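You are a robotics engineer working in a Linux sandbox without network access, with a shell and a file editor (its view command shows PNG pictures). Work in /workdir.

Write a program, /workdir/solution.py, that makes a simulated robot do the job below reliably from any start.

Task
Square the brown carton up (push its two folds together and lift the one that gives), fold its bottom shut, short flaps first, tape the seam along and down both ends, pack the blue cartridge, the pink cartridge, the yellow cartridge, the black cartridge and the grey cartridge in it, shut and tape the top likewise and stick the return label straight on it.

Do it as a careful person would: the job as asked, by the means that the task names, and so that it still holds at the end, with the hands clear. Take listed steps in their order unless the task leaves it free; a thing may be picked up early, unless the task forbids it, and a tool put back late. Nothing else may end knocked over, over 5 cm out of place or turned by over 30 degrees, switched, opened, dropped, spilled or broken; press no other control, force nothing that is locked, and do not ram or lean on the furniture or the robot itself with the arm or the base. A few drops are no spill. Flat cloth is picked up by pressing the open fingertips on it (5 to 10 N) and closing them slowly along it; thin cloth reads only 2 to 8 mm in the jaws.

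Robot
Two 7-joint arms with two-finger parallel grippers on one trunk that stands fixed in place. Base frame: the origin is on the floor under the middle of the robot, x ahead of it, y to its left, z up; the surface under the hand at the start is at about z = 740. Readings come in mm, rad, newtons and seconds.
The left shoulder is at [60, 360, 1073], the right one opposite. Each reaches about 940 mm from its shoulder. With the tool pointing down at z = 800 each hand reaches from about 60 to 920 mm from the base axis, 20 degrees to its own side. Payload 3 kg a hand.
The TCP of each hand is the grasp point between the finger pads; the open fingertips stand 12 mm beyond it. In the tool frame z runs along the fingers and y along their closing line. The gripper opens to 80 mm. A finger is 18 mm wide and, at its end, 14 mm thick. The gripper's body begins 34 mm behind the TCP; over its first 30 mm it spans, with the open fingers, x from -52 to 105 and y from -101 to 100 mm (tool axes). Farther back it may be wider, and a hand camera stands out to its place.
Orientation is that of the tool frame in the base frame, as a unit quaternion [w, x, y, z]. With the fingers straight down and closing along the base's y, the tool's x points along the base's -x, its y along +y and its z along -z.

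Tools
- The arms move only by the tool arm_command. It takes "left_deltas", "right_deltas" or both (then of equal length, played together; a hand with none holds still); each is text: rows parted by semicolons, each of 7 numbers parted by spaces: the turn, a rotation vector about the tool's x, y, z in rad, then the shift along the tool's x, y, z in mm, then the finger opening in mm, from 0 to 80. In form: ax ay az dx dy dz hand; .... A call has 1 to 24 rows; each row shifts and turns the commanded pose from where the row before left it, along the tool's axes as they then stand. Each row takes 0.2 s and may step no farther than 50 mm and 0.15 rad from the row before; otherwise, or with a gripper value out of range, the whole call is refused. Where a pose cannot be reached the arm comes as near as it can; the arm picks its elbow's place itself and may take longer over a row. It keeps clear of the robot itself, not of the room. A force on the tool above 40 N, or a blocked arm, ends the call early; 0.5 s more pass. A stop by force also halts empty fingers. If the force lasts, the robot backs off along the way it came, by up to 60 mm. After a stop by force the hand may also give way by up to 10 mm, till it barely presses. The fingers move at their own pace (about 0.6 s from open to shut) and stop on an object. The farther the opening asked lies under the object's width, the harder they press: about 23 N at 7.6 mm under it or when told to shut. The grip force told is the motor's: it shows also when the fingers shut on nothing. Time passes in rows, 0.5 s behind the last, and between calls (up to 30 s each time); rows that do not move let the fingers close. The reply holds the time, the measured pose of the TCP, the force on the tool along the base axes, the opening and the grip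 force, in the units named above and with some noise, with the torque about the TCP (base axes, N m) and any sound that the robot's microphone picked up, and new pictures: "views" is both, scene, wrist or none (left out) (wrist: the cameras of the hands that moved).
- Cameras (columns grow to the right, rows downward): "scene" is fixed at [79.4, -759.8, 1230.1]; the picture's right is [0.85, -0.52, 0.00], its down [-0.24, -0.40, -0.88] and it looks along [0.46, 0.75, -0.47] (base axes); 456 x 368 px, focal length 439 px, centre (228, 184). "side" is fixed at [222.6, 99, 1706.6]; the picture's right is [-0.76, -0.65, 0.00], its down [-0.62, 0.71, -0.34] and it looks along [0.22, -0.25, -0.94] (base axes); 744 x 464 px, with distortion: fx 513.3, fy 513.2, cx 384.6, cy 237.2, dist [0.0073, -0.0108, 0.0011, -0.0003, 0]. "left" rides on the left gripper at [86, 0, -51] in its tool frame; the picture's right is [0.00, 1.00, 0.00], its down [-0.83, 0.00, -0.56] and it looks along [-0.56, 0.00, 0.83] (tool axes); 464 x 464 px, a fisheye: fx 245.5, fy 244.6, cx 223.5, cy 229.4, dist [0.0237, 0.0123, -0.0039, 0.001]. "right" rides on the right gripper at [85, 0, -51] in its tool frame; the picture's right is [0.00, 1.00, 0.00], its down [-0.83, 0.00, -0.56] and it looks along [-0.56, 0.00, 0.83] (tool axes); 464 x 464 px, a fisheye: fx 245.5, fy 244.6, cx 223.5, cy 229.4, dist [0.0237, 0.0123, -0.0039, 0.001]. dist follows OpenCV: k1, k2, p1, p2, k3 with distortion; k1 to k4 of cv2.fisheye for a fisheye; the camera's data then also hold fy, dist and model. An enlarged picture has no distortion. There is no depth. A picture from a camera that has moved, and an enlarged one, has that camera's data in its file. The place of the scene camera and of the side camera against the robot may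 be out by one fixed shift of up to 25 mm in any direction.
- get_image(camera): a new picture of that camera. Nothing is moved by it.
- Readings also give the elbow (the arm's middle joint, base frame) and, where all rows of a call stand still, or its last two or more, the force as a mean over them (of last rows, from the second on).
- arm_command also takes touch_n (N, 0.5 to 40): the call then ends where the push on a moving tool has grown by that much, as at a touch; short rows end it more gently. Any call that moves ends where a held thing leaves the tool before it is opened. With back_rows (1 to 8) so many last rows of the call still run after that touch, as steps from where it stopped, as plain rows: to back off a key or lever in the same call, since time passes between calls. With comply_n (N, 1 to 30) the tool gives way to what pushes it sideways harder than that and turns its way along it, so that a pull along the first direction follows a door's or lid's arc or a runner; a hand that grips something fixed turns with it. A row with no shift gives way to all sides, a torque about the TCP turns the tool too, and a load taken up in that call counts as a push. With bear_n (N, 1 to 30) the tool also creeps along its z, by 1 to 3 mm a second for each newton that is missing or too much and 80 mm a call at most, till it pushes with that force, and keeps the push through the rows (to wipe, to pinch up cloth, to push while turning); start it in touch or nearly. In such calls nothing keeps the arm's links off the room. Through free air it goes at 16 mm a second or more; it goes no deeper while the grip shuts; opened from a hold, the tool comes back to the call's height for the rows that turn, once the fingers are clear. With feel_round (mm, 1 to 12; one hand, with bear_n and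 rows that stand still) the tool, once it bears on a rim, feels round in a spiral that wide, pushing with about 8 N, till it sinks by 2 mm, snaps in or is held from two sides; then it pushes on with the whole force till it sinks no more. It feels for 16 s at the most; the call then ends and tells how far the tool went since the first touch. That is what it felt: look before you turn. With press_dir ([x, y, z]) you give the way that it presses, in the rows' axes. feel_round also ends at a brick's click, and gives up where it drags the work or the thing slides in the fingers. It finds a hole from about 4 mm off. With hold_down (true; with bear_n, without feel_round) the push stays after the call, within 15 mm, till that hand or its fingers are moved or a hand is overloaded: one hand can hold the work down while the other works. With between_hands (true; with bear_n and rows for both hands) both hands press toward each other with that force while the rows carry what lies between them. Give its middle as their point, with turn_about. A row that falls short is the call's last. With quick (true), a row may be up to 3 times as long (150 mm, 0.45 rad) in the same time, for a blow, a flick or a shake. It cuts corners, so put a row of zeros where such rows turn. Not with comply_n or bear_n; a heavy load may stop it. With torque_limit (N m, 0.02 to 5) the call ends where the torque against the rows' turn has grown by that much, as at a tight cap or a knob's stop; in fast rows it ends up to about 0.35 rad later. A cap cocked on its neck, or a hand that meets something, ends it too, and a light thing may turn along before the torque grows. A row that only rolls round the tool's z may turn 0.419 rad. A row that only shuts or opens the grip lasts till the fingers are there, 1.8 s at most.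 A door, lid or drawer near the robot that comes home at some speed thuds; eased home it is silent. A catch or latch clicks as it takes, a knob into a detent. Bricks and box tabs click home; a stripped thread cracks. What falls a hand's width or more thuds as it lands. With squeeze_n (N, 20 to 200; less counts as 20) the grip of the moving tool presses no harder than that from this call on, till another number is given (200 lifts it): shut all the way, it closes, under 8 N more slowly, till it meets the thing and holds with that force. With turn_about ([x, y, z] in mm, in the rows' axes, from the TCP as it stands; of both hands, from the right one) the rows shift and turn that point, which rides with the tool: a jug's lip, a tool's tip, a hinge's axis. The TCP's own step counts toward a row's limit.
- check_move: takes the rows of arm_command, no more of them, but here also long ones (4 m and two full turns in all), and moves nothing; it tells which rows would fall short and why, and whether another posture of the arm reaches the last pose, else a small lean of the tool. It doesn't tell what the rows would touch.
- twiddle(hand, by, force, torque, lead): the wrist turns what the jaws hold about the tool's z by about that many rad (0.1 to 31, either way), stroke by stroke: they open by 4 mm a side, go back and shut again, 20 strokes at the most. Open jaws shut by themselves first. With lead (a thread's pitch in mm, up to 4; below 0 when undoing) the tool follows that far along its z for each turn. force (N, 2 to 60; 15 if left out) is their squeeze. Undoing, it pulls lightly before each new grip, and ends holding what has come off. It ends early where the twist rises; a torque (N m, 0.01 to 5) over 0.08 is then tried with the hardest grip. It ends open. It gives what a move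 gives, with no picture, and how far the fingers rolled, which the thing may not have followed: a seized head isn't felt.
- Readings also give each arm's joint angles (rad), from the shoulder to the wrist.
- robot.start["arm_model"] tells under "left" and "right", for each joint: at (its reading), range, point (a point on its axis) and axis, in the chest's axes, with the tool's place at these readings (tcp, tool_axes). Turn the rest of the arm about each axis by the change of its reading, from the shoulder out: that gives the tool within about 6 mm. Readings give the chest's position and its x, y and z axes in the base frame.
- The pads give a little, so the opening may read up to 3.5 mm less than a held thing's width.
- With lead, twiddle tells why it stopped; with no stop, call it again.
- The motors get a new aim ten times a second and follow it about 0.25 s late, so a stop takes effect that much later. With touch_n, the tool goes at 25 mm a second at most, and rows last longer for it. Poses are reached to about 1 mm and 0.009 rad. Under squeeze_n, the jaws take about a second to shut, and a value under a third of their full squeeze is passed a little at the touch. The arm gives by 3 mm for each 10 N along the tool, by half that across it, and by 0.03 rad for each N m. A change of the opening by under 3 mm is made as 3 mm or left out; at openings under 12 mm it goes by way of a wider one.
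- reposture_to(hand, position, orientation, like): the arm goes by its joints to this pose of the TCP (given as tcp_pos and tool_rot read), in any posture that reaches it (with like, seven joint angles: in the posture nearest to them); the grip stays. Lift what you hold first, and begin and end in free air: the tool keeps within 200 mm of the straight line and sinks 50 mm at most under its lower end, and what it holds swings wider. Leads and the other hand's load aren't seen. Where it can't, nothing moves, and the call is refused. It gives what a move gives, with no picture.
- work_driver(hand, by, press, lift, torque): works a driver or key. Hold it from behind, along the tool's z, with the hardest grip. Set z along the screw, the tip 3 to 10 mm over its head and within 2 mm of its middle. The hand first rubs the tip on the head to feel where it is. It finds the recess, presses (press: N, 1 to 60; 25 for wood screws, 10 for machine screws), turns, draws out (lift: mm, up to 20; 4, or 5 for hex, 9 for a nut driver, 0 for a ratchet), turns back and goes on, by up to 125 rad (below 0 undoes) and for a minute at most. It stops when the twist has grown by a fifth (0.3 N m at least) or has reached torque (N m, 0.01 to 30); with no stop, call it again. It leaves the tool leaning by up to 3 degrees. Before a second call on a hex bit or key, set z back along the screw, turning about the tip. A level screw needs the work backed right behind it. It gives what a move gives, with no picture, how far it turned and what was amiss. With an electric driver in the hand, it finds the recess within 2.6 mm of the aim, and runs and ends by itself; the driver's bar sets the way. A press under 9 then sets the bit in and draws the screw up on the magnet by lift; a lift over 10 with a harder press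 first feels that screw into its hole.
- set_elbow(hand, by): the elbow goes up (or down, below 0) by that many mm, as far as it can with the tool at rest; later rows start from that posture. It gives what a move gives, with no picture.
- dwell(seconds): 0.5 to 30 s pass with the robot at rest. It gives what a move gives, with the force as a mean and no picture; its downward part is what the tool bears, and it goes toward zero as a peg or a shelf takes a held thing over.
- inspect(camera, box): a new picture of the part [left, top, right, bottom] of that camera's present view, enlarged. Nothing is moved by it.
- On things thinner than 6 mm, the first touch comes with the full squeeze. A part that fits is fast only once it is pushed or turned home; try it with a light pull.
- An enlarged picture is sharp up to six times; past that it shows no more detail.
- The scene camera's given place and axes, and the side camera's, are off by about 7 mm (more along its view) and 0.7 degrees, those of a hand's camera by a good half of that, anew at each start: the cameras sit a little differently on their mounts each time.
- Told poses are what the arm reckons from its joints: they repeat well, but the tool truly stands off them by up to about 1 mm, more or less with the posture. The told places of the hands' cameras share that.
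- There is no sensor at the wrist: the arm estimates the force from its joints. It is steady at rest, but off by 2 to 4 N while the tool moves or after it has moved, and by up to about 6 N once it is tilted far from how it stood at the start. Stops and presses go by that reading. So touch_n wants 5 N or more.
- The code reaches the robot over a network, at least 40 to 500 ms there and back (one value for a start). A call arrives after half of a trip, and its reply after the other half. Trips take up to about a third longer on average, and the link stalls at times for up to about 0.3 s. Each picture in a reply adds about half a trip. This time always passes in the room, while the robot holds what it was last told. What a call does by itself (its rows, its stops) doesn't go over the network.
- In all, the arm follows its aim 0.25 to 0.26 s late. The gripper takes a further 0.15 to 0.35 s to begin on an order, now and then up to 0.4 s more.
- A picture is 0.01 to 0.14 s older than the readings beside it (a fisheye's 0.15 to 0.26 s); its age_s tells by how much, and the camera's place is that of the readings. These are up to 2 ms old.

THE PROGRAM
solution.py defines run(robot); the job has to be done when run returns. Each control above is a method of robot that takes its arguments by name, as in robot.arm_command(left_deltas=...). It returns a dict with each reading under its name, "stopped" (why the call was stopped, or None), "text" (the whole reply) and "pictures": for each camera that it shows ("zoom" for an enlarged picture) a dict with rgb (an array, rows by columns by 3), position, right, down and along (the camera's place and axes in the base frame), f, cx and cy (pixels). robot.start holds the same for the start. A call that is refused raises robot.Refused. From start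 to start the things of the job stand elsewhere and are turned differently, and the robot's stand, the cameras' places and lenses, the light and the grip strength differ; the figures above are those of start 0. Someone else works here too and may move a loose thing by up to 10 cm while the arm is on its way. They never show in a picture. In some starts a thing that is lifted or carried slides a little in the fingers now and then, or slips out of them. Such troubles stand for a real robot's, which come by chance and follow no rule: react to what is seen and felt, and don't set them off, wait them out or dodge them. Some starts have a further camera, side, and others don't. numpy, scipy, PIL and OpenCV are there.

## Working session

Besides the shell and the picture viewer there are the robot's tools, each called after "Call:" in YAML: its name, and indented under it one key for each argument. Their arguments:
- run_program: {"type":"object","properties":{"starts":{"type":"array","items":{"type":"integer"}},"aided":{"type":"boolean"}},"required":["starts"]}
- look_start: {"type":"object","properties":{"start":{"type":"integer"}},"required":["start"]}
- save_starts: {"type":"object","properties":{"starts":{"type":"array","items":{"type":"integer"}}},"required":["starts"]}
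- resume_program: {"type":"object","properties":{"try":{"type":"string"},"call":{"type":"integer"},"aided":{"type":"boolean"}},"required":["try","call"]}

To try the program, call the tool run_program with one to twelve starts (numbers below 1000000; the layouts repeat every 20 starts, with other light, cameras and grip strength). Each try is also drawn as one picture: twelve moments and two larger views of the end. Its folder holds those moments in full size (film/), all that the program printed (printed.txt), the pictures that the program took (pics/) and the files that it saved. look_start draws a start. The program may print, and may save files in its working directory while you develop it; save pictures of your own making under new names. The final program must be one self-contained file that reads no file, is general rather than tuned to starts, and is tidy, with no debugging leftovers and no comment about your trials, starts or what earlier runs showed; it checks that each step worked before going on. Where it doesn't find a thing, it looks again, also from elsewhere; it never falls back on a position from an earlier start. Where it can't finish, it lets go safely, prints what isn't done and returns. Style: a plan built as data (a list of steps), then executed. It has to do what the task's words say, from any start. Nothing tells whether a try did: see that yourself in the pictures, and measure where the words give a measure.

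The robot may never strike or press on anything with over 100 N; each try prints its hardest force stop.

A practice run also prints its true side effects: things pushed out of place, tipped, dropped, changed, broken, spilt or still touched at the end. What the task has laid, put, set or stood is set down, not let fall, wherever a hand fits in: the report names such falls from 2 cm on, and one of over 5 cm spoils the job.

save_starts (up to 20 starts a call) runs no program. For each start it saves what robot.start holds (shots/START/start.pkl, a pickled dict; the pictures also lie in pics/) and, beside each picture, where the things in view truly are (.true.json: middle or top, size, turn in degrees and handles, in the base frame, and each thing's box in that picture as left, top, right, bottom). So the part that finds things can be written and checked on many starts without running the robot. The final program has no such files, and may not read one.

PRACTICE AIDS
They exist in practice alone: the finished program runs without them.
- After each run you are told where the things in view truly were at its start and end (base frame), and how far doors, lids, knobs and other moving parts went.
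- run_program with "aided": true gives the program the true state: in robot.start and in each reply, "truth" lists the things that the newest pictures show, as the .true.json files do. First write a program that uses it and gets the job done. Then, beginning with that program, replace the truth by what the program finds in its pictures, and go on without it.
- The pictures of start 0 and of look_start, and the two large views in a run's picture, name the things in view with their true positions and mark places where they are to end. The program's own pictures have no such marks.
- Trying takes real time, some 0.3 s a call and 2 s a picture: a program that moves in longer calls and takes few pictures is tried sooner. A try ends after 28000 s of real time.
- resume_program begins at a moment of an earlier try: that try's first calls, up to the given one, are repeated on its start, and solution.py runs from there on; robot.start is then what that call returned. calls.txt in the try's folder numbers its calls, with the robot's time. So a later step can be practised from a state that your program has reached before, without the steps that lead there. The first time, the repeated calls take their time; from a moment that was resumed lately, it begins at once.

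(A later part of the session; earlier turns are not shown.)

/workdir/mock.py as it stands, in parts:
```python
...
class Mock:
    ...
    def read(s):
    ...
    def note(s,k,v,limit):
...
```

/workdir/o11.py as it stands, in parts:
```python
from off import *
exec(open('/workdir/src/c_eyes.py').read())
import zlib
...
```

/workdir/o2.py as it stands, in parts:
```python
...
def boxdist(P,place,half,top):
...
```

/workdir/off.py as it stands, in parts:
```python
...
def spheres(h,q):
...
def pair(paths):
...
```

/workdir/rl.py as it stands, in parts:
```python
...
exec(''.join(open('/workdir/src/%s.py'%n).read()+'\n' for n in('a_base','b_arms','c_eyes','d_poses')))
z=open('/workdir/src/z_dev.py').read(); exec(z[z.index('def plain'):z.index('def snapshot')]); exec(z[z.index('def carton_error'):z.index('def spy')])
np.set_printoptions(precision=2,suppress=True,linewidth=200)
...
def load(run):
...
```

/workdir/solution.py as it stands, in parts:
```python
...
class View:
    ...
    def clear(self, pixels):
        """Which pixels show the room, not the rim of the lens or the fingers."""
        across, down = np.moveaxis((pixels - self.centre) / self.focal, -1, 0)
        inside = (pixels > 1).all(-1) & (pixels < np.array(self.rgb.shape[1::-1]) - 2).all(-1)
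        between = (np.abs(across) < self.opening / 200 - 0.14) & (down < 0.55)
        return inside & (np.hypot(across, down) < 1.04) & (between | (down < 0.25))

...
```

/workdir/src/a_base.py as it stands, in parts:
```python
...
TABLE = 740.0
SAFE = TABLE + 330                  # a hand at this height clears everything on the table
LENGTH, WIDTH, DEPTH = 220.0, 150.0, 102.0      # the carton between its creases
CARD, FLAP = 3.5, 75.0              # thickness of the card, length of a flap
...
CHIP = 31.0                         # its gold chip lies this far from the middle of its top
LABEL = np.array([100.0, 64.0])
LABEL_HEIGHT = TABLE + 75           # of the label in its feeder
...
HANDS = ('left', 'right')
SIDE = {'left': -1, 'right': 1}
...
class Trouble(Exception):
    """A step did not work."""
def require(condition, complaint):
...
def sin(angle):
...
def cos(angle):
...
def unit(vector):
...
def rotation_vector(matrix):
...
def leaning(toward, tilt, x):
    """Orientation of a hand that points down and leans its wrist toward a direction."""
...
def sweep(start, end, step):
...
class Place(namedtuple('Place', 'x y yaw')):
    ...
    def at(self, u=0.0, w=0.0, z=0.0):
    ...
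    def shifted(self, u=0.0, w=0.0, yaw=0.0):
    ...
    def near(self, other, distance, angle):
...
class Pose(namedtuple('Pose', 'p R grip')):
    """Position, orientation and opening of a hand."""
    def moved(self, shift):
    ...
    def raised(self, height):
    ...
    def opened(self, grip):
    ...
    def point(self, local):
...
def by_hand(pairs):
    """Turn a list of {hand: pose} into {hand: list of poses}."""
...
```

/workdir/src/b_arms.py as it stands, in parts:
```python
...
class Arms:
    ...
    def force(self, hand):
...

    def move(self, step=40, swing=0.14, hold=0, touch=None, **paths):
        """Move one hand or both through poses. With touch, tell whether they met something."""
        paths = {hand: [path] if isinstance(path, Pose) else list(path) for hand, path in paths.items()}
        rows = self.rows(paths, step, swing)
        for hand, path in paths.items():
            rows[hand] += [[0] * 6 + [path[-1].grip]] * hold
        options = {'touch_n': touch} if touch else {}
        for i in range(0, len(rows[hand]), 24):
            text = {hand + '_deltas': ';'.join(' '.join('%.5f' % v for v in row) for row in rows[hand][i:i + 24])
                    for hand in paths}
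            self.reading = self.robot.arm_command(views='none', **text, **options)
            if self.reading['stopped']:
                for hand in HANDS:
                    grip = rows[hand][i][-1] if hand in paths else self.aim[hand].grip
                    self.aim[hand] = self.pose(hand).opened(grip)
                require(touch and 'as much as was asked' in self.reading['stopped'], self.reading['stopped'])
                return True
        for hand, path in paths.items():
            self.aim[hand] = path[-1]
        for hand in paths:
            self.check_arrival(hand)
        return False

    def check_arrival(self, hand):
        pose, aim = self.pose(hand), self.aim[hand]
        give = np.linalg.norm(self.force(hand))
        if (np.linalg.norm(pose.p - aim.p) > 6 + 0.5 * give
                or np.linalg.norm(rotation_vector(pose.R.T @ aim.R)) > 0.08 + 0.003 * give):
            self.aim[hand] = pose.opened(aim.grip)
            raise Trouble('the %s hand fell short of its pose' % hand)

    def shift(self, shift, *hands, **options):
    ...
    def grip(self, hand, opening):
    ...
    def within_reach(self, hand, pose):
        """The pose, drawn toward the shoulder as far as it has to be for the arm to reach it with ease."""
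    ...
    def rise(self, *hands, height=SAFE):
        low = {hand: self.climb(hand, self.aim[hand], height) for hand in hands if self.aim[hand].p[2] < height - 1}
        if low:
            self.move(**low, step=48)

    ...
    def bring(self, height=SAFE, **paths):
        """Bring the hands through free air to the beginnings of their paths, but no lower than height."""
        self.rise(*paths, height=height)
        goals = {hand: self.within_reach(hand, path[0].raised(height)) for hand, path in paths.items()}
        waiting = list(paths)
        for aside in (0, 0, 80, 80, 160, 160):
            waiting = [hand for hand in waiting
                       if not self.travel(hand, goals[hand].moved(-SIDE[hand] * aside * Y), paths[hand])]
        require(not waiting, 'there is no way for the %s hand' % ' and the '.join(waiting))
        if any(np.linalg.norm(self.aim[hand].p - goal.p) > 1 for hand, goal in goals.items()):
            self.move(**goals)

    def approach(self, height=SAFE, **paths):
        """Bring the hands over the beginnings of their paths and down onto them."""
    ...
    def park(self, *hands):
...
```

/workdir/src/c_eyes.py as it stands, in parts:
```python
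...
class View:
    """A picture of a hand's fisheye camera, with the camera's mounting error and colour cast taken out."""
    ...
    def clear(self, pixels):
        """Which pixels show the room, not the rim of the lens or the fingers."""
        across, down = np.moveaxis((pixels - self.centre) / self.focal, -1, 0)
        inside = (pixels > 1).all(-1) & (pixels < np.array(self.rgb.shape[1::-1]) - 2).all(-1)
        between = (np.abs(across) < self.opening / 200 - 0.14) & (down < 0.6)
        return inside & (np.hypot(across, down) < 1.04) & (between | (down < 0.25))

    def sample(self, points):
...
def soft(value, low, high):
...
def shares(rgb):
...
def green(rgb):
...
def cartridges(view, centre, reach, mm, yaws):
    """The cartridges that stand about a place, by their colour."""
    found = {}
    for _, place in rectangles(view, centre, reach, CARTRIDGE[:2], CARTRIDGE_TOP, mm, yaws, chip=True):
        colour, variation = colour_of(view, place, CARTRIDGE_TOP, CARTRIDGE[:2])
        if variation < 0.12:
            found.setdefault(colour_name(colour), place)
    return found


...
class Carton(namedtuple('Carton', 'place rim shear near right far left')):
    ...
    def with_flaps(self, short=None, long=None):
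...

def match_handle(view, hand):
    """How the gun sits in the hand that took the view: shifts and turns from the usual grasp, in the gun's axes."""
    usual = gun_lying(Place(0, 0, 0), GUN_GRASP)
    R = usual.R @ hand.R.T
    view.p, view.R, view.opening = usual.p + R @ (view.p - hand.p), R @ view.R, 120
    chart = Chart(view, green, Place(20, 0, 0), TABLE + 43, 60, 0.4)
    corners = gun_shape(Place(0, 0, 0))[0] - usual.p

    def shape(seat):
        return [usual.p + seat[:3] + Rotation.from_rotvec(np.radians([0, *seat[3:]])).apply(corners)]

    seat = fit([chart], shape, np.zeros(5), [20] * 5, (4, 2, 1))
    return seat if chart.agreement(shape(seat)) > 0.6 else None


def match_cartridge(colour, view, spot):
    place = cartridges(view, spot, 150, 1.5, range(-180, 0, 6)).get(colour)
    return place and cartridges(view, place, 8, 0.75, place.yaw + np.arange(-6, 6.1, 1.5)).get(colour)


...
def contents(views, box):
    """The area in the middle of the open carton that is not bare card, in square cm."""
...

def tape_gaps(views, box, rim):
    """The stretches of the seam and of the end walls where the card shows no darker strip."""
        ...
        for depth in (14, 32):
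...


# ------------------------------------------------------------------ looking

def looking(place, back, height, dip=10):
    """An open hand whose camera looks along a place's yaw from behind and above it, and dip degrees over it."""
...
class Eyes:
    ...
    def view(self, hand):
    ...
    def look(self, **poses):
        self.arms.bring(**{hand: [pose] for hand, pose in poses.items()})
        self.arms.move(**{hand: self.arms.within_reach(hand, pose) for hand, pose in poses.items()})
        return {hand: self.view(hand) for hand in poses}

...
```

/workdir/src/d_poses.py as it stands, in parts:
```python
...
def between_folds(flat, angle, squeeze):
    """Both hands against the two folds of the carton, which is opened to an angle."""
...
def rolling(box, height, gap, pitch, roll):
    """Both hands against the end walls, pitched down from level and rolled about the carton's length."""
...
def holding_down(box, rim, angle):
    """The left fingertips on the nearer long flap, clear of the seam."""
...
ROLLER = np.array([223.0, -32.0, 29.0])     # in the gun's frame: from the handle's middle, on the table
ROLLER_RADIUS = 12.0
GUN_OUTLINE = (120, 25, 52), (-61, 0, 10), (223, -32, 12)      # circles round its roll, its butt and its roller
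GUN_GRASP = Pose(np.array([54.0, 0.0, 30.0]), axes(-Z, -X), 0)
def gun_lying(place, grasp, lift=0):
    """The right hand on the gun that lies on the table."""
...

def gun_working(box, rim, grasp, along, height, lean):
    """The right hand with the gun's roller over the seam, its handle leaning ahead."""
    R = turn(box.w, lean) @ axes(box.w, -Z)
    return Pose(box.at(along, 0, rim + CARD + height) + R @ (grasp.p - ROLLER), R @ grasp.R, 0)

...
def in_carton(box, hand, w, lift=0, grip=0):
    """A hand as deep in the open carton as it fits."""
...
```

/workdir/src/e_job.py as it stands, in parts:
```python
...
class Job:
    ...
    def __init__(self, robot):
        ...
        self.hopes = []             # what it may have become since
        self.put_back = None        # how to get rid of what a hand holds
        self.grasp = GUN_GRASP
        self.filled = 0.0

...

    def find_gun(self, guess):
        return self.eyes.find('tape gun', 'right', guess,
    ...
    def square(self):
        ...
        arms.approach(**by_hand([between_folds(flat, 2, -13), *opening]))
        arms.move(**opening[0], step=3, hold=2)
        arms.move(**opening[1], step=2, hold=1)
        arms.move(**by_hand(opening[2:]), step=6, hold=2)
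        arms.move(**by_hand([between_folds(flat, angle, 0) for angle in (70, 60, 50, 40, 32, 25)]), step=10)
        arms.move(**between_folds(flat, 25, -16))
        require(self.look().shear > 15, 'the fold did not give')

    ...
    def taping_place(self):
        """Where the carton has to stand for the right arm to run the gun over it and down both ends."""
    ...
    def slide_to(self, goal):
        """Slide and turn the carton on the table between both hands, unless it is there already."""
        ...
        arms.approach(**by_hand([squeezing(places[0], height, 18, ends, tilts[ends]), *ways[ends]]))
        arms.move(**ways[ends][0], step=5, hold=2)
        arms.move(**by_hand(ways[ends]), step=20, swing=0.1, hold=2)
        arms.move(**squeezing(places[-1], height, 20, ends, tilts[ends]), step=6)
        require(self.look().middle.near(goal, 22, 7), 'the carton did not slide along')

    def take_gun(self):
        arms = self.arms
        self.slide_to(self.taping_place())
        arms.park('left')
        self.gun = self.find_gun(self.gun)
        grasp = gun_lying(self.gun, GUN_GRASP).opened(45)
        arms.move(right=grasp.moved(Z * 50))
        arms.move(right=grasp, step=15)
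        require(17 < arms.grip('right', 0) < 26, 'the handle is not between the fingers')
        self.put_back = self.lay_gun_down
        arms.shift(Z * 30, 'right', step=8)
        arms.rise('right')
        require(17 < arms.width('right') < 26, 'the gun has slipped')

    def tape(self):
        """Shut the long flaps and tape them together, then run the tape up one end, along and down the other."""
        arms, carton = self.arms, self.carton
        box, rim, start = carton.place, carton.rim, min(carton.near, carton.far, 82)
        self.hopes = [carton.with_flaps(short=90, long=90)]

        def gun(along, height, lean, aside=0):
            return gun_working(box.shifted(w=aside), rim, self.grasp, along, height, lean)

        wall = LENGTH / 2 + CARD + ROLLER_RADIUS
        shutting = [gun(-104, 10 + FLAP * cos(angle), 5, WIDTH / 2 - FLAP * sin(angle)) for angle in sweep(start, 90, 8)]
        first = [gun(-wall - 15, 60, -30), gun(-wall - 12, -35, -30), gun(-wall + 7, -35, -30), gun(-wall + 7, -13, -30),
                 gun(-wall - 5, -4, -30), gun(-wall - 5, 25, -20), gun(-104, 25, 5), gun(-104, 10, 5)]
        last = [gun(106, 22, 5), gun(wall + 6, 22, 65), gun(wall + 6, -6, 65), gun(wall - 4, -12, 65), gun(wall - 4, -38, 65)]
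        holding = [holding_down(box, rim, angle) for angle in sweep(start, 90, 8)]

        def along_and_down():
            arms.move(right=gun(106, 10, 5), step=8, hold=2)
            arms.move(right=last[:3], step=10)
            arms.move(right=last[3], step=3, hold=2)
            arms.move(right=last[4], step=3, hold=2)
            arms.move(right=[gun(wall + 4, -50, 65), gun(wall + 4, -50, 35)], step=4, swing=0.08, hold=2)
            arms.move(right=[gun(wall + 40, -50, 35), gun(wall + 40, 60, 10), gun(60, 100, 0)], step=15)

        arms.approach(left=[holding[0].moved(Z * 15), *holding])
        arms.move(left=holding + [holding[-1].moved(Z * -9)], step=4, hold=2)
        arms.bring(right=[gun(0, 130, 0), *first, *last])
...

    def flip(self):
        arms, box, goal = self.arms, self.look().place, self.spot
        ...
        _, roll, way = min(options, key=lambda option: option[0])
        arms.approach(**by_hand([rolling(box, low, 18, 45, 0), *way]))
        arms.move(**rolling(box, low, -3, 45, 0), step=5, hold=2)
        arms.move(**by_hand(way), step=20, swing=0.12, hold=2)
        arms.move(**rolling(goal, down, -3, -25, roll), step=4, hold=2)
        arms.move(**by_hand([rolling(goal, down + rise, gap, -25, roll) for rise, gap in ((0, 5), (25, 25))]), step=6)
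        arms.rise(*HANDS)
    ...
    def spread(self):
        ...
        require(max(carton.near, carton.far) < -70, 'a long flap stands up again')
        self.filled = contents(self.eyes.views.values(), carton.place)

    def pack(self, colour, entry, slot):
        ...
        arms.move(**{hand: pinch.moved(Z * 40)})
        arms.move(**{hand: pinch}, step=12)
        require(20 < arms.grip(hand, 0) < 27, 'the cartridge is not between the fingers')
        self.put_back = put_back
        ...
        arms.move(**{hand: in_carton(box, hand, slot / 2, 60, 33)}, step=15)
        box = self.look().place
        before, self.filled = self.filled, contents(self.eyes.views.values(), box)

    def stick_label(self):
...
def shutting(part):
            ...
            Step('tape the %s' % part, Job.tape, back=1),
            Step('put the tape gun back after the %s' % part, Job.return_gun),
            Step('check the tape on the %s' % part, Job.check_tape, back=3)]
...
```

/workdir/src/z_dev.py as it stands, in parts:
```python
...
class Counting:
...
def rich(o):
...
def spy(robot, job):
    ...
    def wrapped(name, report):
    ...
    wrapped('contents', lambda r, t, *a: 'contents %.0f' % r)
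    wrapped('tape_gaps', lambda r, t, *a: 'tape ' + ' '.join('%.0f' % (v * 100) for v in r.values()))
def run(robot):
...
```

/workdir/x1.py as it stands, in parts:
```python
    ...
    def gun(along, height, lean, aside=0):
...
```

View /workdir/v/m.png

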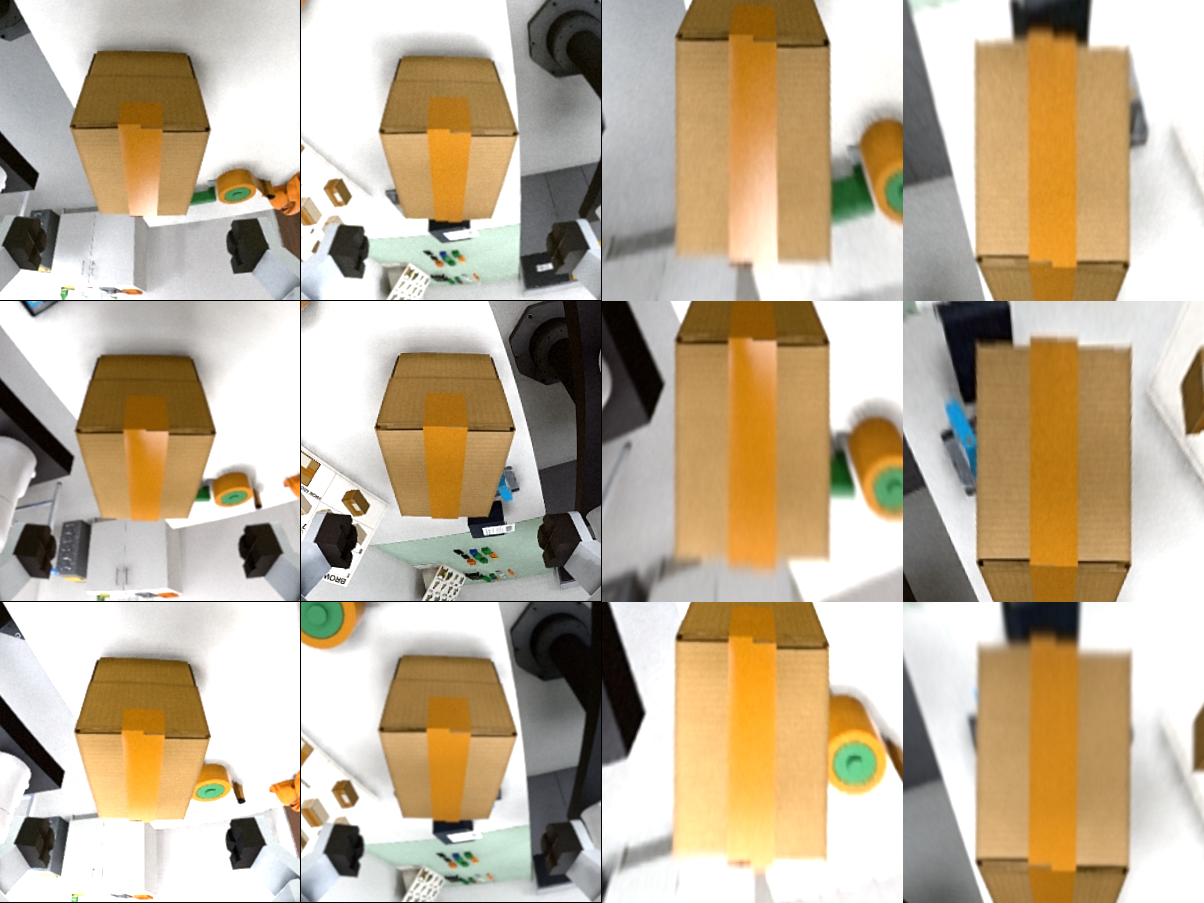

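```bash
cd /workdir; python3 - <<'E'
s=open('src/c_eyes.py').read()
s=s.replace("(down < 0.6)","(down < 0.55)")
a=s.index('def match_handle'); b=s.index('def match_cartridge(')
s=s[:a]+'''def gun_droop(view, hand):
    """How far the gun has turned between the fingers: its butt then nears the camera and looks wider."""
    across = np.arange(-35, 35, 0.2)
    points = np.array([[hand.point((x, y, -13)) for y in across] for x in (66, 70, 74)])
    width = green(view.sample(points)[0]).sum(1).mean() * 0.2
    return np.degrees(np.arctan2(40 * (1 - HANDLE / max(width, 1)), 70))


'''+s[b:]
s=s.replace("if variation < 0.12:","if variation < 0.11:")
a=s.index('def tape_gaps'); b=s.index('# ------------------------------------------------------------------ looking')
s=s[:a]+'''def tape_contrasts(views, box, rim):
    """How well the tape stands out from the card beside it, stretch by stretch of the seam and the end walls."""
    stretches = {'the seam at %d mm' % u: (box.at(u, 0, rim + CARD / 2), box.u, views.values())
                 for u in range(-99, 100, 18)}
    for hand, side in SIDE.items():
        for depth in (14, 32):
            spot = box.at(side * (LENGTH / 2 + CARD), 0, rim + CARD - depth)
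            stretches['the %s end %d mm down' % (hand, depth)] = spot, Z, [views[hand]]
    across = np.arange(-50, 51, 2)
    strip, card = (np.abs(across) > 5) & (np.abs(across) < 19), np.abs(across) > 31
    contrasts = {}
    for name, (spot, along, seeing) in stretches.items():
        points = spot + np.linspace(-2, 2, 5)[:, None, None] * along + across[None, :, None] * box.w
        lights = [np.log(view.sample(points)[0].mean(0) + 0.05) for view in seeing]
        contrasts[name] = max(np.linalg.norm(np.median(light[strip], 0) - np.median(light[card], 0))
                              for light in lights)
    return contrasts


'''+s[b:]
open('src/c_eyes.py','w').write(s)
s=open('src/a_base.py').read()
s=s.replace("LABEL = np","HANDLE = 18.0                       # width of the top of the tape gun's handle\nLABEL = np")
open('src/a_base.py','w').write(s)
E
cat > t3.py <<'E'
from rl import *
D,M,W=pickle.load(open('runs/082_start0/gun.pkl','rb'))
for p,P,t in D:
    P=rich(P); s=gun_droop(View(p,22,M['right'],W['right']),P)
    c=(np.array(t['centre'])-P.p)@P.R; h=(np.array(t['handles'][0])-P.p)@P.R
    print('%.1f'%s,'true droop %.1f'%np.degrees((c[2]-h[2])/93), t['tilt'])
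for run in ('079_start0','079_start3','079_start5','079_start7'):
    for name,V,args,r,t in load(run):
        if name=='tape_gaps':
            print(np.array(list(tape_contrasts({v.hand:v for v in V},*args).values())))
E
python3 t3.py
```

```text
3.4 true droop 0.5 1
6.5 true droop 0.7 91
3.8 true droop 0.9 1
6.6 true droop 1.3 91
3.5 true droop 0.8 2
7.1 true droop 1.6 92
4.1 true droop 2.0 2
7.4 true droop 2.5 92
4.7 true droop 2.6 3
[1.22 1.16 1.25 1.05 0.98 1.05 1.08 1.18 1.13 1.14 1.19 1.2  0.62 0.56 0.78 0.83]
[1.   0.74 0.77 0.8  0.83 0.86 0.89 0.9  1.   0.97 0.97 0.94 0.93 0.91 0.76 0.69]
[0.84 0.9  0.9  0.97 1.13 1.18 1.14 1.08 1.09 1.11 1.15 1.08 0.79 0.7  0.85 0.78]
[1.19 1.16 1.07 1.   0.93 0.94 0.98 0.98 1.04 1.03 1.04 1.05 0.97 0.91 0.94 0.93]
```

```bash
cd /workdir; cat > t3.py <<'E'
from rl import *
D,M,W=pickle.load(open('runs/082_start0/gun.pkl','rb'))
for p,P,t in D:
    P=rich(P); v=View(p,22,M['right'],W['right'])
    across=np.arange(-14,14,0.4)
    g=green(v.sample(np.array([[P.point((x,y,-13)) for y in across] for x in (66,70,74)]))[0]).mean(0)
    print(''.join('%d'%min(9,x*10) for x in g), '%.1f'%(np.ptp(across[g>0.3])))
E
python3 t3.py
```

```text
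0000000000049999999999999999999999999999999999999999999999999800000000 20.0
0000000000099999999999999999999999999999999999999999999999999994000000 20.8
0000000000099999999999999999999999999999999999999999999999999900000000 20.0
0000000000199999999999999999999999999999999999999999999999999990000000 20.4
0000000000009999999999999999999999999999999999999999999999999930000000 20.0
0000000000999999999999999999999999999999999999999999999999999992000000 20.8
0000000000399999999999999999999999999999999999999999999999999900000000 20.4
0000000006999999999999999999999999999999999999999999999999999992000000 21.2
0000000001999999999999999999999999999999999999999999999999999930000000 20.8
```

```bash
cd /workdir; python3 - <<'E'
s=open('src/c_eyes.py').read()
s=s.replace("""    width = green(view.sample(points)[0]).sum(1).mean() * 0.2
""","""    r, g, _ = shares(view.sample(points)[0])
    width = soft(g - r, 0.1, 0.16).sum(1).mean() * 0.2
""")
open('src/c_eyes.py','w').write(s)
E
sed -i 's/^HANDLE = 18.0 /HANDLE = 19.5 /' src/a_base.py
cat > t3.py <<'E'
from rl import *
D,M,W=pickle.load(open('runs/082_start0/gun.pkl','rb'))
for p,P,t in D:
    P=rich(P); s=gun_droop(View(p,22,M['right'],W['right']),P)
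    c=(np.array(t['centre'])-P.p)@P.R; h=(np.array(t['handles'][0])-P.p)@P.R
    print('%.1f'%s,'true droop %.1f'%np.degrees((c[2]-h[2])/93), t['tilt'])
E
python3 t3.py; cat mock.py | head -120; cat ve.py | head -40
```

```text
0.4 true droop 0.5 1
4.9 true droop 0.7 91
0.8 true droop 0.9 1
4.7 true droop 1.3 91
0.6 true droop 0.8 2
5.5 true droop 1.6 92
1.2 true droop 2.0 2
5.6 true droop 2.5 92
1.9 true droop 2.6 3
"""kinematic dry run: python3 mock.py 0 3 5"""
import sys,os,time
os.environ['OMP_NUM_THREADS']='1'
import off,pickle,numpy as np
from off import spheres,gap,own,K,ARM
from o2 import HP,boxdist
from sv import survey
exec(''.join(open('/workdir/src/%s.py'%n).read()+'\n' for n in('a_base','b_arms','c_eyes','d_poses','e_job','f_run')))
np.set_printoptions(precision=2,suppress=True,linewidth=200)
JOB0=sum(open('/workdir/src/%s.py'%n).read().count('\n')+1 for n in('a_base','b_arms','c_eyes','d_poses'))
def layout(s):
    f='/workdir/v/layout%d.pkl'%s
    if not os.path.exists(f):
        P,poses,th=survey(s); M=pickle.load(open('/workdir/mounts.pkl','rb')); W=white_of(View(P['v2']['right'])); V=[View(P[v]['right'],80,M[s]['right'],W) for v in('v0','v1','v2','v3')]
        c=th['brown carton']; F=Place(*c['centre'][:2],c['yaw']).shifted(75)
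        g=rough_place(V,green,gun_shape,Place(550,-600,0),784,350,range(-180,180,8))
        pickle.dump((th,tuple(g),tuple(table_edge(V[2],F))),open(f,'wb'))
    return pickle.load(open(f,'rb'))
GUNPTS=np.array([(-61,0,30,14),(0,0,30,14),(60,0,30,14),(223,-32,29,22),(180,-10,29,22)]+[(120+27*cos(a),24+27*sin(a),29,25) for a in range(0,360,60)],float)
class Mock:
    class Refused(Exception): pass
    def __init__(s,n):
        s.th,g,e=layout(n); s.gun,s.edge=Place(*g),Place(*e); s.q={h:np.array(ARM[h]['at'],float) for h in HANDS}; s.g={h:80 for h in HANDS}; s.notes={}; s.step=''; s.t=0; s.job=None
        s.cmd={h:s.fk(h) for h in HANDS}; s.start=dict(s.read(),arm_model=ARM); s.start['chest position']=[0,0,1073.]
        l=s.th.get('carton leaflet'); s.leaf=Place(*l['centre'][:2],l['yaw']+90) if l else Place(s.edge.x+510,-250,0)
        s.P=lambda n,dy=0:Place(*s.th[n]['centre'][:2],s.th[n]['yaw']+dy); s.left=list(COLOURS)
    def fk(s,h): p,R,_,_=K[h].forward(s.q[h][None]); return Pose(p[0],R[0],0)
    def read(s):
        r={'stopped':None}
        for h in HANDS:
            p=s.fk(h); w=s.g[h] or {'stand_up':3,'pack':23,'stick_label':0.3}.get(s.step.split(':')[-1],22)
            r.update({h+'_tcp_pos':p.p,h+'_tool_rot':np.roll(Rotation.from_matrix(p.R).as_quat(),1),h+'_grip_width':w,h+'_wrist_force':np.zeros(3),h+'_joint angles':s.q[h]})
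        return r
    def note(s,k,v,limit):
        if v<limit:
            if os.environ.get('DBG')==k: print(s.step,k,round(v),s.q['left'],s.q['right'],s.fk('left').p,s.fk('right').p)
            if k[:5] in('short','limit','carto'):
                import traceback; k+='@%d'%[f.lineno-JOB0 for f in traceback.extract_stack() if f.name==s.step.split(':')[1]][0]
            d=s.notes.setdefault(s.step,{}); d[k]=min(d.get(k,1e9),round(v))
    def check(s,hands):
        s.note('gap',gap(s.q['left'],s.q['right']),30)
        for h in hands:
            p=s.fk(h); P=HP@p.R.T+p.p; S=spheres(h,s.q[h]); s.note('own'+h[0],own(h,s.q[h]),20)
            F=np.array([p.point(np.array([x,y*(s.g[h]/2+14),12.])) for x in(-9,9) for y in(-1,1)])
            B=np.r_[np.c_[P,np.zeros(len(P))],S[9:-6]]
            s.note('table'+h[0],(B[:,2]-B[:,3]).min()-740,8)
            if h=='right' and s.job.put_back==s.job.lay_gun_down:
                G=(GUNPTS[:,:3]-GUN_GRASP.p)@GUN_GRASP.R@p.R.T+p.p; B=np.r_[B,np.c_[G,GUNPTS[:,3]]]
                s.note('butt',np.hypot(*(G[0]-K[h].points[0])[:2])-130,10)
                L=spheres('left',s.q['left']); s.note('gun-left',(np.linalg.norm(G[:,None]-L[None,:,:3],axis=2)-L[None,:,3]-GUNPTS[:,3,None]).min(),15)
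            elif 'gun' not in s.step:
                A=np.r_[B,np.c_[F,np.zeros(4)]]; d=A[:,:3]-s.gun.at(120,24); s.note('gun'+h[0],min((np.hypot(np.maximum(np.hypot(d[:,0],d[:,1])-52,0),np.maximum(d[:,2]-794,0))-A[:,3]).min(),boxdist(A[:,:3],s.gun,(62,10),784)),8)
            d=B[:,:3]-s.leaf.at(z=873); n=-s.leaf.u*0.81+Z*0.59; up=s.leaf.u*0.59+Z*0.81
            s.note('leaf'+h[0],(np.linalg.norm([np.maximum(d@n,0),np.maximum(abs(d@s.leaf.w)-210,0),np.maximum(d@up-165,0)],axis=0)-B[:,3]).min(),25)
            if 'pack' in s.step and p.p[1]>s.job.carton.place.y+130:
                c=s.job.carton.place; d=B[:,:3]-c.at(-113,0,830); s.note('carton'+h[0],(np.linalg.norm([d@c.u,np.maximum(abs(d@c.w)-78,0),np.maximum(abs(d[:,2])-88,0)],axis=0)-B[:,3]).min(),18)
            A=np.r_[P,F] if 'label' not in s.step else P
            s.note('feeder'+h[0],boxdist(A,s.P('label feeder'),(60,59),815),6)
            A=np.r_[P,F] if 'pack' not in s.step else P
            s.note('cartr'+h[0],min([boxdist(A,s.P(c+' cartridge'),(44,12),784) for c in s.left]+[99]),6)
    def arm_command(s,views=None,touch_n=None,**k):
        rows={h:[[float(v) for v in r.split()] for r in k[h+'_deltas'].split(';')] for h in HANDS if h+'_deltas' in k}
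        for i in range(len(list(rows.values())[0])):
            s.t+=0.2
            for h in rows:
                r=rows[h][i]; c=s.cmd[h]; assert np.linalg.norm(r[:3])<0.15 and np.linalg.norm(r[3:6])<50
                s.cmd[h]=c=Pose(c.p+c.R@r[3:6],c.R@Rotation.from_rotvec(r[:3]).as_matrix(),0); s.g[h]=r[6]
                s.q[h]=K[h].solve(c,s.q[h][None],5)[0][0]; f=s.fk(h)
                if np.linalg.norm(f.p-c.p)>1: s.q[h]=K[h].solve(c,s.q[h][None],12)[0][0]; f=s.fk(h)
                s.note('short'+h[0],-np.linalg.norm(f.p-c.p),-2); m=np.r_[s.q[h]-K[h].low,K[h].high-s.q[h]]; s.note('limit'+h[0]+'%+d'%((m.argmin()%7+1)*(m.argmin()//7*2-1)),100*m.min(),6)
            if i%2==0: s.check(rows)
            if touch_n and i==3: return dict(s.read(),stopped='as much as was asked')
        s.t+=0.7; return s.read()
    def reposture_to(s,hand,position,orientation,like):
        pose=Pose(np.array(position),Rotation.from_quat(np.roll(orientation,-1)).as_matrix(),0); q,c=K[hand].solve(pose,np.array([like]),4); qs=np.linspace(s.q[hand],q[0],12)
        p=K[hand].forward(qs)[0]; d=p[-1]-p[0]; t=np.clip((p-p[0])@d/(d@d+1e-9),0,1); dev=np.linalg.norm(p-p[0]-t[:,None]*d,axis=1).max(); sink=min(p[0,2],p[-1,2])-p[:,2].min()
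        g=[gap(x,s.q['right']) if hand=='left' else gap(s.q['left'],x) for x in qs]
        why='reach' if np.linalg.norm(p[-1]-pose.p)>2 else 'dev' if dev>200 else 'sink' if sink>50 else 'gap' if min(g[1:])<min(55,g[0]) else None
        if why: d=s.notes.setdefault(s.step,{}); k='no%s_%s'%(hand[0],why); d[k]=d.get(k,0)+1; raise s.Refused(why)
        for x in qs: s.q[hand]=x; s.check([hand])
        s.cmd[hand]=pose; s.t+=2.7; return s.read()
    def dwell(s,seconds): s.t+=seconds; return s.read()
def dry(n,first=0,last=99):
    r=Mock(n); G=globals(); job=r.job=Job(r)
    Eyes.view=lambda s,h:None
    def mc(views,guesses,spot):
        c=guesses[0]; P=np.concatenate(c.shape()); d=P-r.gun.at(120,24)
        r.note('box-gun',min((np.hypot(np.maximum(np.hypot(d[:,0],d[:,1])-52,0),np.maximum(d[:,2]-794,0))).min(),boxdist(P,r.gun,(62,10),784)),10)
        r.note('box-tray',boxdist(P,Place(*np.mean([r.P(k+' cartridge') for k in COLOURS],0)),(57,150),784),5); r.note('box-edge',P[P[:,2]<748,0].min()-r.edge.x,0)
        return 0.8,c
    G.update(match_carton=mc,match_gun=lambda v,s:r.gun,contents=lambda *a:20.*(5-len(r.left)),tape_gaps=lambda *a:{},
      match_cartridge=lambda c,v,s:(c in r.left and r.left.remove(c),r.P(c+' cartridge').shifted(-2))[1],match_label=lambda v,s,z=815:r.P('return label',90) if z==815 else s,
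      find_mounts=lambda *a:job.eyes.mounts,white_of=lambda v:1,table_edge=lambda *a:r.edge,cartridges=lambda *a:{c:r.P(c+' cartridge') for c in COLOURS},
      rough_place=lambda v,c,*a:r.P('brown carton').shifted(75) if c is brown else r.P('label feeder',90),View=lambda *a:None)
    Eyes.view=lambda s,h:type('V',(),{'picture':0})
    out=''
    for i,st in enumerate(PLAN[:last+1]):
        r.step='%d:%s'%(i,st.action.__name__)
        try: st.action(job,*st.arguments)
        except Trouble as e: out='FAIL %s %s'%(r.step,e); break
    print(n,'edge %d spot %d %d gap %d t%d'%(r.edge.x,*job.spot[:2],job.left_limit-job.right_limit,r.t),out,'\n    '+' | '.join(k.split(':')[0]+' '+' '.join('%s=%d'%x for x in v.items()) for k,v in ((k,{a:b for a,b in v.items() if not(a.endswith('_gap') and b<3 or a=='gun-left' and b>=15 or a=='tablel' and b>=7 or a=='box-edge' and b>-5)}) for k,v in r.notes.items()) if v),flush=True)
if __name__=='__main__':
    a=[x for x in sys.argv[1:] if '=' not in x]; o=dict(x.split('=') for x in sys.argv[1:] if '=' in x)
    ns=[int(x) for x in a] or range(20)
    for n in ns: layout(n)
    import multiprocessing as mp
    with mp.Pool(2,maxtasksperchild=1) as p: p.starmap(dry,[(n,0,int(o.get('last',99))) for n in ns],1)
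import time,pickle,os,sys
DBG=[]
exec(''.join(open('/workdir/src/%s.py'%n).read() for n in('a_base','b_arms','c_eyes','d_poses')))
from sv import survey
np.set_printoptions(precision=2,suppress=True,linewidth=200)
M=pickle.load(open('/workdir/mounts.pkl','rb'))
def overlay(chart,solids,z=None):
    n=chart.mask.shape[0]; pts=chart.corner+np.arange(n)[:,None,None]*X*chart.mm+np.arange(n)[None,:,None]*Y*chart.mm
    rgb=np.uint8(np.clip(chart.view.sample(pts)[0]*200,0,255))[...,::-1].copy()
    d=chart.draw(solids); e=(d>0.5)&(cv2.erode(d,np.ones((3,3)))<=0.5); rgb[e]=(255,0,255)
    return rgb
```

```bash
cd /workdir; python3 - <<'E'
s=open('src/c_eyes.py').read()
a=s.index('def gun_droop'); b=s.index('def match_cartridge(')
s=s[:a]+'''def gun_droop(view, hand):
    """How far the gun has turned between the fingers: its butt then nears the camera and looks wider."""
    width = 0.1
    for side in (-1, 1):
        points = np.array([[hand.point((x, side * y, -13)) for y in np.arange(0.1, 30, 0.2)] for x in (66, 70, 74)])
        r, g, _ = shares(view.sample(points)[0])
        width += np.minimum.accumulate(soft(g - r, 0.04, 0.12), 1).sum(1).mean() * 0.2
    return np.degrees(np.arctan2(40 * (1 - HANDLE / width), 70))


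'''+s[b:]
open('src/c_eyes.py','w').write(s)
E
python3 t3.py
```

```text
0.9 true droop 0.5 1
3.3 true droop 0.7 91
1.4 true droop 0.9 1
2.1 true droop 1.3 91
1.1 true droop 0.8 2
2.7 true droop 1.6 92
1.7 true droop 2.0 2
3.1 true droop 2.5 92
2.4 true droop 2.6 3
```

```bash
cd /workdir; sed -i 's/^HANDLE = 19.5 /HANDLE = 20.0 /' src/a_base.py; python3 - <<'E'
s=open('src/b_arms.py').read()
s=s.replace("def move(self, step=40, swing=0.14, hold=0, touch=None, **paths):","def move(self, step=40, swing=0.14, hold=0, touch=None, slack=6, **paths):")
s=s.replace("""        for hand in paths:
            self.check_arrival(hand)
        return False

    def check_arrival(self, hand):
        pose, aim = self.pose(hand), self.aim[hand]
        give = np.linalg.norm(self.force(hand))
        if (np.linalg.norm(pose.p - aim.p) > 6 + 0.5 * give
                or np.linalg.norm(rotation_vector(pose.R.T @ aim.R)) > 0.08 + 0.003 * give):
            self.aim[hand] = pose.opened(aim.grip)
            raise Trouble('the %s hand fell short of its pose' % hand)
""","""        short = [hand for hand in paths if self.shortfall(hand) > slack]
        require(not short, 'the %s hand fell short of its pose' % ' and the '.join(short))
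        return False

    def shortfall(self, hand):
        \"\"\"How far a hand is from its aim, beyond what it gives under load. Its aim follows if it is far.\"\"\"
        pose, aim = self.pose(hand), self.aim[hand]
        give = np.linalg.norm(self.force(hand))
        miss = max(np.linalg.norm(pose.p - aim.p) - 0.5 * give,
                   75 * np.linalg.norm(rotation_vector(pose.R.T @ aim.R)) - 0.25 * give)
        if miss > 6:
            self.aim[hand] = pose.opened(aim.grip)
        return miss
""")
s=s.replace("self.move(**low, step=48)","self.move(**low, step=48, slack=80)")
s=s.replace("""        self.check_arrival(hand)
        return True
""","""        return self.shortfall(hand) <= 6
""")
s=s.replace("""            self.move(**goals)
""","""            self.move(**goals, slack=60)
""")
s=s.replace("""        self.arms.move(**{hand: self.arms.within_reach(hand, pose) for hand, pose in poses.items()})""","XX")
open('src/b_arms.py','w').write(s)
s=open('src/c_eyes.py').read()
s=s.replace("self.arms.within_reach(hand, pose) for hand, pose in poses.items()})","self.arms.within_reach(hand, pose) for hand, pose in poses.items()}, slack=60)")
open('src/c_eyes.py','w').write(s)

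s=open('src/e_job.py').read()
a=s.index('    def take_gun(self):'); b=s.index('    def flip(self):')
s=s[:a]+'''    def take_gun(self):
        arms = self.arms
        self.slide_to(self.taping_place())
        arms.park('left')
        self.gun, self.grasp = self.find_gun(self.gun), GUN_GRASP
        self.gun_home = self.gun_home or self.gun
        grasp = gun_lying(self.gun, GUN_GRASP).opened(45)
        arms.move(right=grasp.moved(Z * 50))
        require(not arms.move(right=grasp, step=5, touch=8), 'the fingers met the gun on their way down')
        require(17 < arms.grip('right', 0) < 26, 'the handle is not between the fingers')
        self.put_back = self.lay_gun_down
        arms.shift(Z * 30, 'right', step=8)
        arms.rise('right')
        require(self.gun_sits_well(), 'the gun has slipped')

    def gun_sits_well(self):
        """Note how the gun has turned between the fingers, and tell whether it can still be worked."""
        droop = np.clip(gun_droop(self.eyes.view('right'), self.arms.pose('right')), -10, 22)
        self.grasp = self.grasp._replace(R=leaning(-X, droop, -X))
        return 17 < self.arms.width('right') < 26 and -10 < droop < 14

    def tape(self):
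        """Shut the long flaps and tape them together, then run the tape up one end, along and down the other."""
        arms, carton = self.arms, self.carton
        box, rim, start = carton.place, carton.rim, min(carton.near, carton.far, 74)
        self.hopes = [carton.with_flaps(short=90, long=90)]

        def poses(stations):
            return [gun_working(box, rim, self.grasp, *station) for station in stations]

        def run(*stations, step, swing=0.14):
            arms.move(right=poses(stations), step=step, swing=swing, hold=2)
            require(17 < arms.width('right') < 27, 'the gun has turned in the fingers')

        def bear_on_seam(hanging):
            for height in range(19, 0, -3):
                run((-104, height, 5), step=3)
                push = arms.force('right')[2] - hanging
                if push > 7:
                    self.grasp = self.grasp.moved(-X * (height - 10 + (push - 11) / 3))
                    return
            raise Trouble('the roller does not meet the seam')

        def along_and_down():
            run((-104, 10, 5), (106, 10, 5), step=8)
            run((106, 22, 5), (END + 6, 22, 65), (END + 6, -6, 65), step=10)
            run((END - 4, -12, 65), step=3)
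            run((END - 4, -38, 65), step=3)
            run((END + 4, -50, 65), (END + 4, -50, 35), step=4, swing=0.08)
            run((END + 40, -50, 35), (END + 40, 90, 10), (60, 130, 0), step=15)

        holding = [holding_down(box, rim, angle) for angle in sweep(start, 90, 8)]
        arms.approach(left=[holding[0].moved(Z * 15), *holding])
        arms.move(left=holding + [holding[-1].moved(Z * -9)], step=4, hold=2)
        arms.bring(rim + 330, right=poses([(0, 130, 0), (-END - 15, 60, -30), (-END, -35, -30), (-104, 10, 5),
                                           (106, 22, 5), (END + 6, 22, 65), (END - 4, -38, 65)]))
        require(self.gun_sits_well(), 'the gun has slipped')
        shutting = [(-104, 12 + FLAP * cos(angle), 5, WIDTH / 2 + 4 - FLAP * sin(angle)) for angle in sweep(start, 82, 8)]
        run((-104, shutting[0][1] + 20, *shutting[0][2:]), step=20)
        hanging = arms.force('right')[2]
        run(*shutting, step=5)
        bear_on_seam(hanging)
        along_and_down()
        require(self.gun_sits_well(), 'the gun has slipped')
        run((-END - 15, 90, -30), (-END - 12, -35, -30), step=20)
        run((-END + 7, -35, -30), step=3)
        run((-END + 7, -13, -30), step=3)
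        run((-END - 5, -4, -30), (-END - 5, 25, -20), (-104, 25, 5), step=5)
        bear_on_seam(arms.force('right')[2])
        along_and_down()

    def lay_gun_down(self):
        """Lay the gun in its place, or farther out if something is in the way."""
        arms, high = self.arms, self.carton.rim + 330
        arms.rise('right', height=high)
        arms.shift(Z * 50, 'left', step=10, slack=50)
        if arms.width('right') < 10:
            return
        for aside in (0, 110):
            self.gun = self.gun_home._replace(y=self.gun_home.y - aside)
            arms.bring(high, right=[gun_lying(self.gun, self.grasp)])
            arms.park('left')
            self.gun_sits_well()
            lying = gun_lying(self.gun, self.grasp)
            arms.move(right=arms.within_reach('right', lying.raised(SAFE)))
            if not arms.move(right=lying.moved(Z * 25), step=25, touch=8):
                break
        arms.move(right=lying.moved(Z * -10), step=3, touch=6)
        arms.grip('right', 45)
        arms.shift(Z * 50, 'right', step=15)

    def return_gun(self):
        self.lay_gun_down()
        self.put_back = None
        self.gun = self.find_gun(self.gun)
        require(self.gun.near(self.gun_home, 30, 15), 'the gun does not lie in its place')

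    def check_tape(self):
        self.slide_to(self.spot)
        arms, carton = self.arms, self.carton
        require(min(carton.near, carton.far) > 70, 'the tape does not hold the flaps')
        views = self.eyes.look(**{hand: looking(carton.place.shifted(yaw=90 + 90 * side), 300, carton.rim - TABLE + 190)
                                  for hand, side in SIDE.items()})
        self.seen = arms.reading
        bare = [name for name, contrast in tape_contrasts(views, carton.place, carton.rim).items() if contrast < 0.25]
        require(not bare, 'there is no tape on ' + ', '.join(bare))

'''+s[b:]
s=s.replace("""        self.grasp = GUN_GRASP
        self.filled""","""        self.gun_home = None        # where the gun was first taken from
        self.grasp = GUN_GRASP      # the right hand in the gun's frame
        self.filled""")
s=s.replace("Job.return_gun),","Job.return_gun, back=2),")
s=s.replace("""    def find_gun(self, guess):""","""    def part_hands(self):
        left, right = (self.arms.aim[hand] for hand in HANDS)
        apart = 22 * unit((left.p - right.p) * [1, 1, 0])
        self.arms.move(left=left.moved(apart), right=right.moved(-apart), step=6, slack=30)

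    def find_gun(self, guess):""")
s=s.replace("""        arms.move(**ways[ends][0], step=5, hold=2)
        arms.move(**by_hand(ways[ends]), step=20, swing=0.1, hold=2)
""","""        self.put_back = self.part_hands
        arms.move(**ways[ends][0], step=5, hold=2)
        arms.move(**by_hand(ways[ends]), step=20, swing=0.1, hold=2)
        self.put_back = None
""")
s=s.replace("""        arms.move(**opening[0], step=3, hold=2)
""","""        self.put_back = self.part_hands
        arms.move(**opening[0], step=3, hold=2)
""").replace("""        arms.move(**between_folds(flat, 25, -16))
""","""        self.put_back = None
        arms.move(**between_folds(flat, 25, -16))
""")
s=s.replace("""        arms.approach(**by_hand([rolling(box, low, 18, 45, 0), *way]))
        arms.move(**rolling(box, low, -3, 45, 0), step=5, hold=2)
        arms.move(**by_hand(way), step=20, swing=0.12, hold=2)
        arms.move(**rolling(goal, down, -3, -25, roll), step=4, hold=2)
""","""        start = rolling(box, low, -3, 45, 0)

        def turn_back():
            done = np.argmax([np.trace(pair['left'].R.T @ arms.aim['left'].R) for pair in way])
            arms.move(**by_hand([*way[done::-1], start]), step=10, slack=30)
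            self.part_hands()

        arms.approach(**by_hand([rolling(box, low, 18, 45, 0), *way]))
        self.put_back = turn_back
        arms.move(**start, step=5, hold=2)
        arms.move(**by_hand(way), step=20, swing=0.12, hold=2, slack=15)
        self.put_back = self.part_hands
        arms.move(**rolling(goal, down, -3, -25, roll), step=4, hold=2)
        self.put_back = None
""")
s=s.replace("""        arms.move(**{hand: pinch}, step=12)
""","""        require(not arms.move(**{hand: pinch}, step=5, touch=8), 'the fingers met something on their way down')
""")
s=s.replace("""        box = self.look().place
        before, self.filled = self.filled, contents(self.eyes.views.values(), box)
""","""        view = self.eyes.look(**{hand: in_carton(box, hand, 0, 200, 80).moved(-SIDE[hand] * box.u * 70)})[hand]
        before, self.filled = self.filled, contents([view], box)
""").replace("""        self.filled = contents(self.eyes.views.values(), carton.place)
""","")
open('src/e_job.py','w').write(s)
s=open('src/d_poses.py').read()
s=s.replace("ROLLER_RADIUS = 12.0\n","END = LENGTH / 2 + CARD + 12                # along the carton, where the roller's middle is as it touches an end wall\n")
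s=s.replace("def gun_working(box, rim, grasp, along, height, lean):","def gun_working(box, rim, grasp, along, height, lean, aside=0):").replace("Pose(box.at(along, 0, rim + CARD + height)","Pose(box.at(along, aside, rim + CARD + height)")
open('src/d_poses.py','w').write(s)
s=open('src/z_dev.py').read()
s=s.replace("""wrapped('tape_gaps', lambda r, t, *a: 'tape ' + ' '.join('%.0f' % (v * 100) for v in r.values()))""","""wrapped('tape_contrasts', lambda r, t, *a: 'tape ' + ' '.join('%.0f' % (v * 10) for v in r.values()))
    def droop(r, t, v, P):
        g = t.get('green tape gun')
        if not g or 'handles' not in g: return 'droop %.1f' % r
        c, h = ((np.array(x) - P.p) @ P.R for x in (g['centre'], g['handles'][0]))
        return 'droop %.1f true %.1f c %s grasp %.1f' % (r, np.degrees((c[2] - h[2]) / 93), c, job.grasp.p[0])
    wrapped('gun_droop', droop)""")
open('src/z_dev.py','w').write(s)
s=open('mock.py').read()
s=s.replace("tape_gaps=lambda *a:{},","tape_contrasts=lambda *a:{},gun_droop=lambda *a:float(os.environ.get('DROOP',1)),")
s=s.replace("h+'_wrist_force':np.zeros(3)","h+'_wrist_force':np.array([0,0,11.*(h=='right' and 'tape' in s.step and (p.p[2]-s.job.carton.rim)<186+p.R[2,2]*0)])")
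s=s.replace("if touch_n and i==3: return","if touch_n==6 and i==3: return")
s=s.replace("""                L=spheres('left',s.q['left']); s.note('gun-left'""","""                if 'return' in s.step or np.linalg.norm(rows_now)==0: s.note('gun-box',boxdist(G,s.job.carton.place,(113,78),s.job.carton.rim+66)-25,20)
                L=spheres('left',s.q['left']); s.note('gun-left'""").replace("np.linalg.norm(rows_now)==0","not isinstance(hands,dict)")
open('mock.py','w').write(s)
E
grep -n "ROLLER_RADIUS" src/*.py; time python3 mock.py
```

```text
0 edge 246 spot 435 -229 gap 475 t1149  
    
1 edge 249 spot 435 -327 gap 511 t1173  
    2 gunr=7 | 24 limitr+4@408=5
2 edge 296 spot 435 -284 gap 460 t1151  
    24 limitr+4@408=5
3 edge 445 spot 580 -258 gap 504 t1169  
    17 leafr=18 | 21 shortr@273=-5 | 24 limitl-7@397=2
4 edge 348 spot 483 -231 gap 514 t1152  
    
5 edge 297 spot 435 -367 gap 502 t1174  
    13 cartonr@372=16 cartonr@373=16 cartonr@375=17
6 edge 348 spot 483 -293 gap 454 t1171  
    
7 edge 346 spot 481 -295 gap 442 t1172  
    2 gunr=7 | 11 gunr=3 | 17 leafr=24 | 24 limitl-7@397=2
8 edge 250 spot 435 -306 gap 480 t1175  
    1 box-edge=-17 | 2 gunr=7 | 19 leafr=24 | 21 leafr=15 | 24 limitr+4@408=5
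9 edge 297 spot 435 -268 gap 474 t1150  
    17 leafl=17 | 24 limitr+4@408=5
10 edge 252 spot 435 -286 gap 472 t1149  
    24 limitr+4@408=5
11 edge 299 spot 435 -323 gap 480 t1175  
    1 box-tray=4 box-edge=-6 | 24 limitr+4@408=5
12 edge 245 spot 435 -293 gap 497 t1173  
    2 gunr=7 | 13 cartonr@372=16 cartonr@373=16 cartonr@375=17 | 17 leafr=16 | 21 leafr=24 | 24 limitr+4@408=5
13 edge 247 spot 435 -173 gap 500 t1153  
    2 gunr=7 | 21 leafr=19
14 edge 349 spot 484 -264 gap 475 t1171  
    
15 edge 245 spot 435 -315 gap 501 t1175  
    2 gunr=7 | 24 limitr+4@408=5
16 edge 442 spot 577 -276 gap 482 t1170  
    21 shortr@273=-5 shortr@274=-2
17 edge 349 spot 484 -268 gap 475 t1172  
    
18 edge 297 spot 435 -256 gap 439 t1150  
    1 box-gun=7 | 2 gunr=5 | 24 limitr+4@408=6
19 edge 250 spot 435 -230 gap 473 t1150  
    
real	2m12.770s
user	4m21.581s
sys	0m0.282s
```

```bash
cd /workdir; ./build.py v=1 f=3
```

```text
(no output)
```

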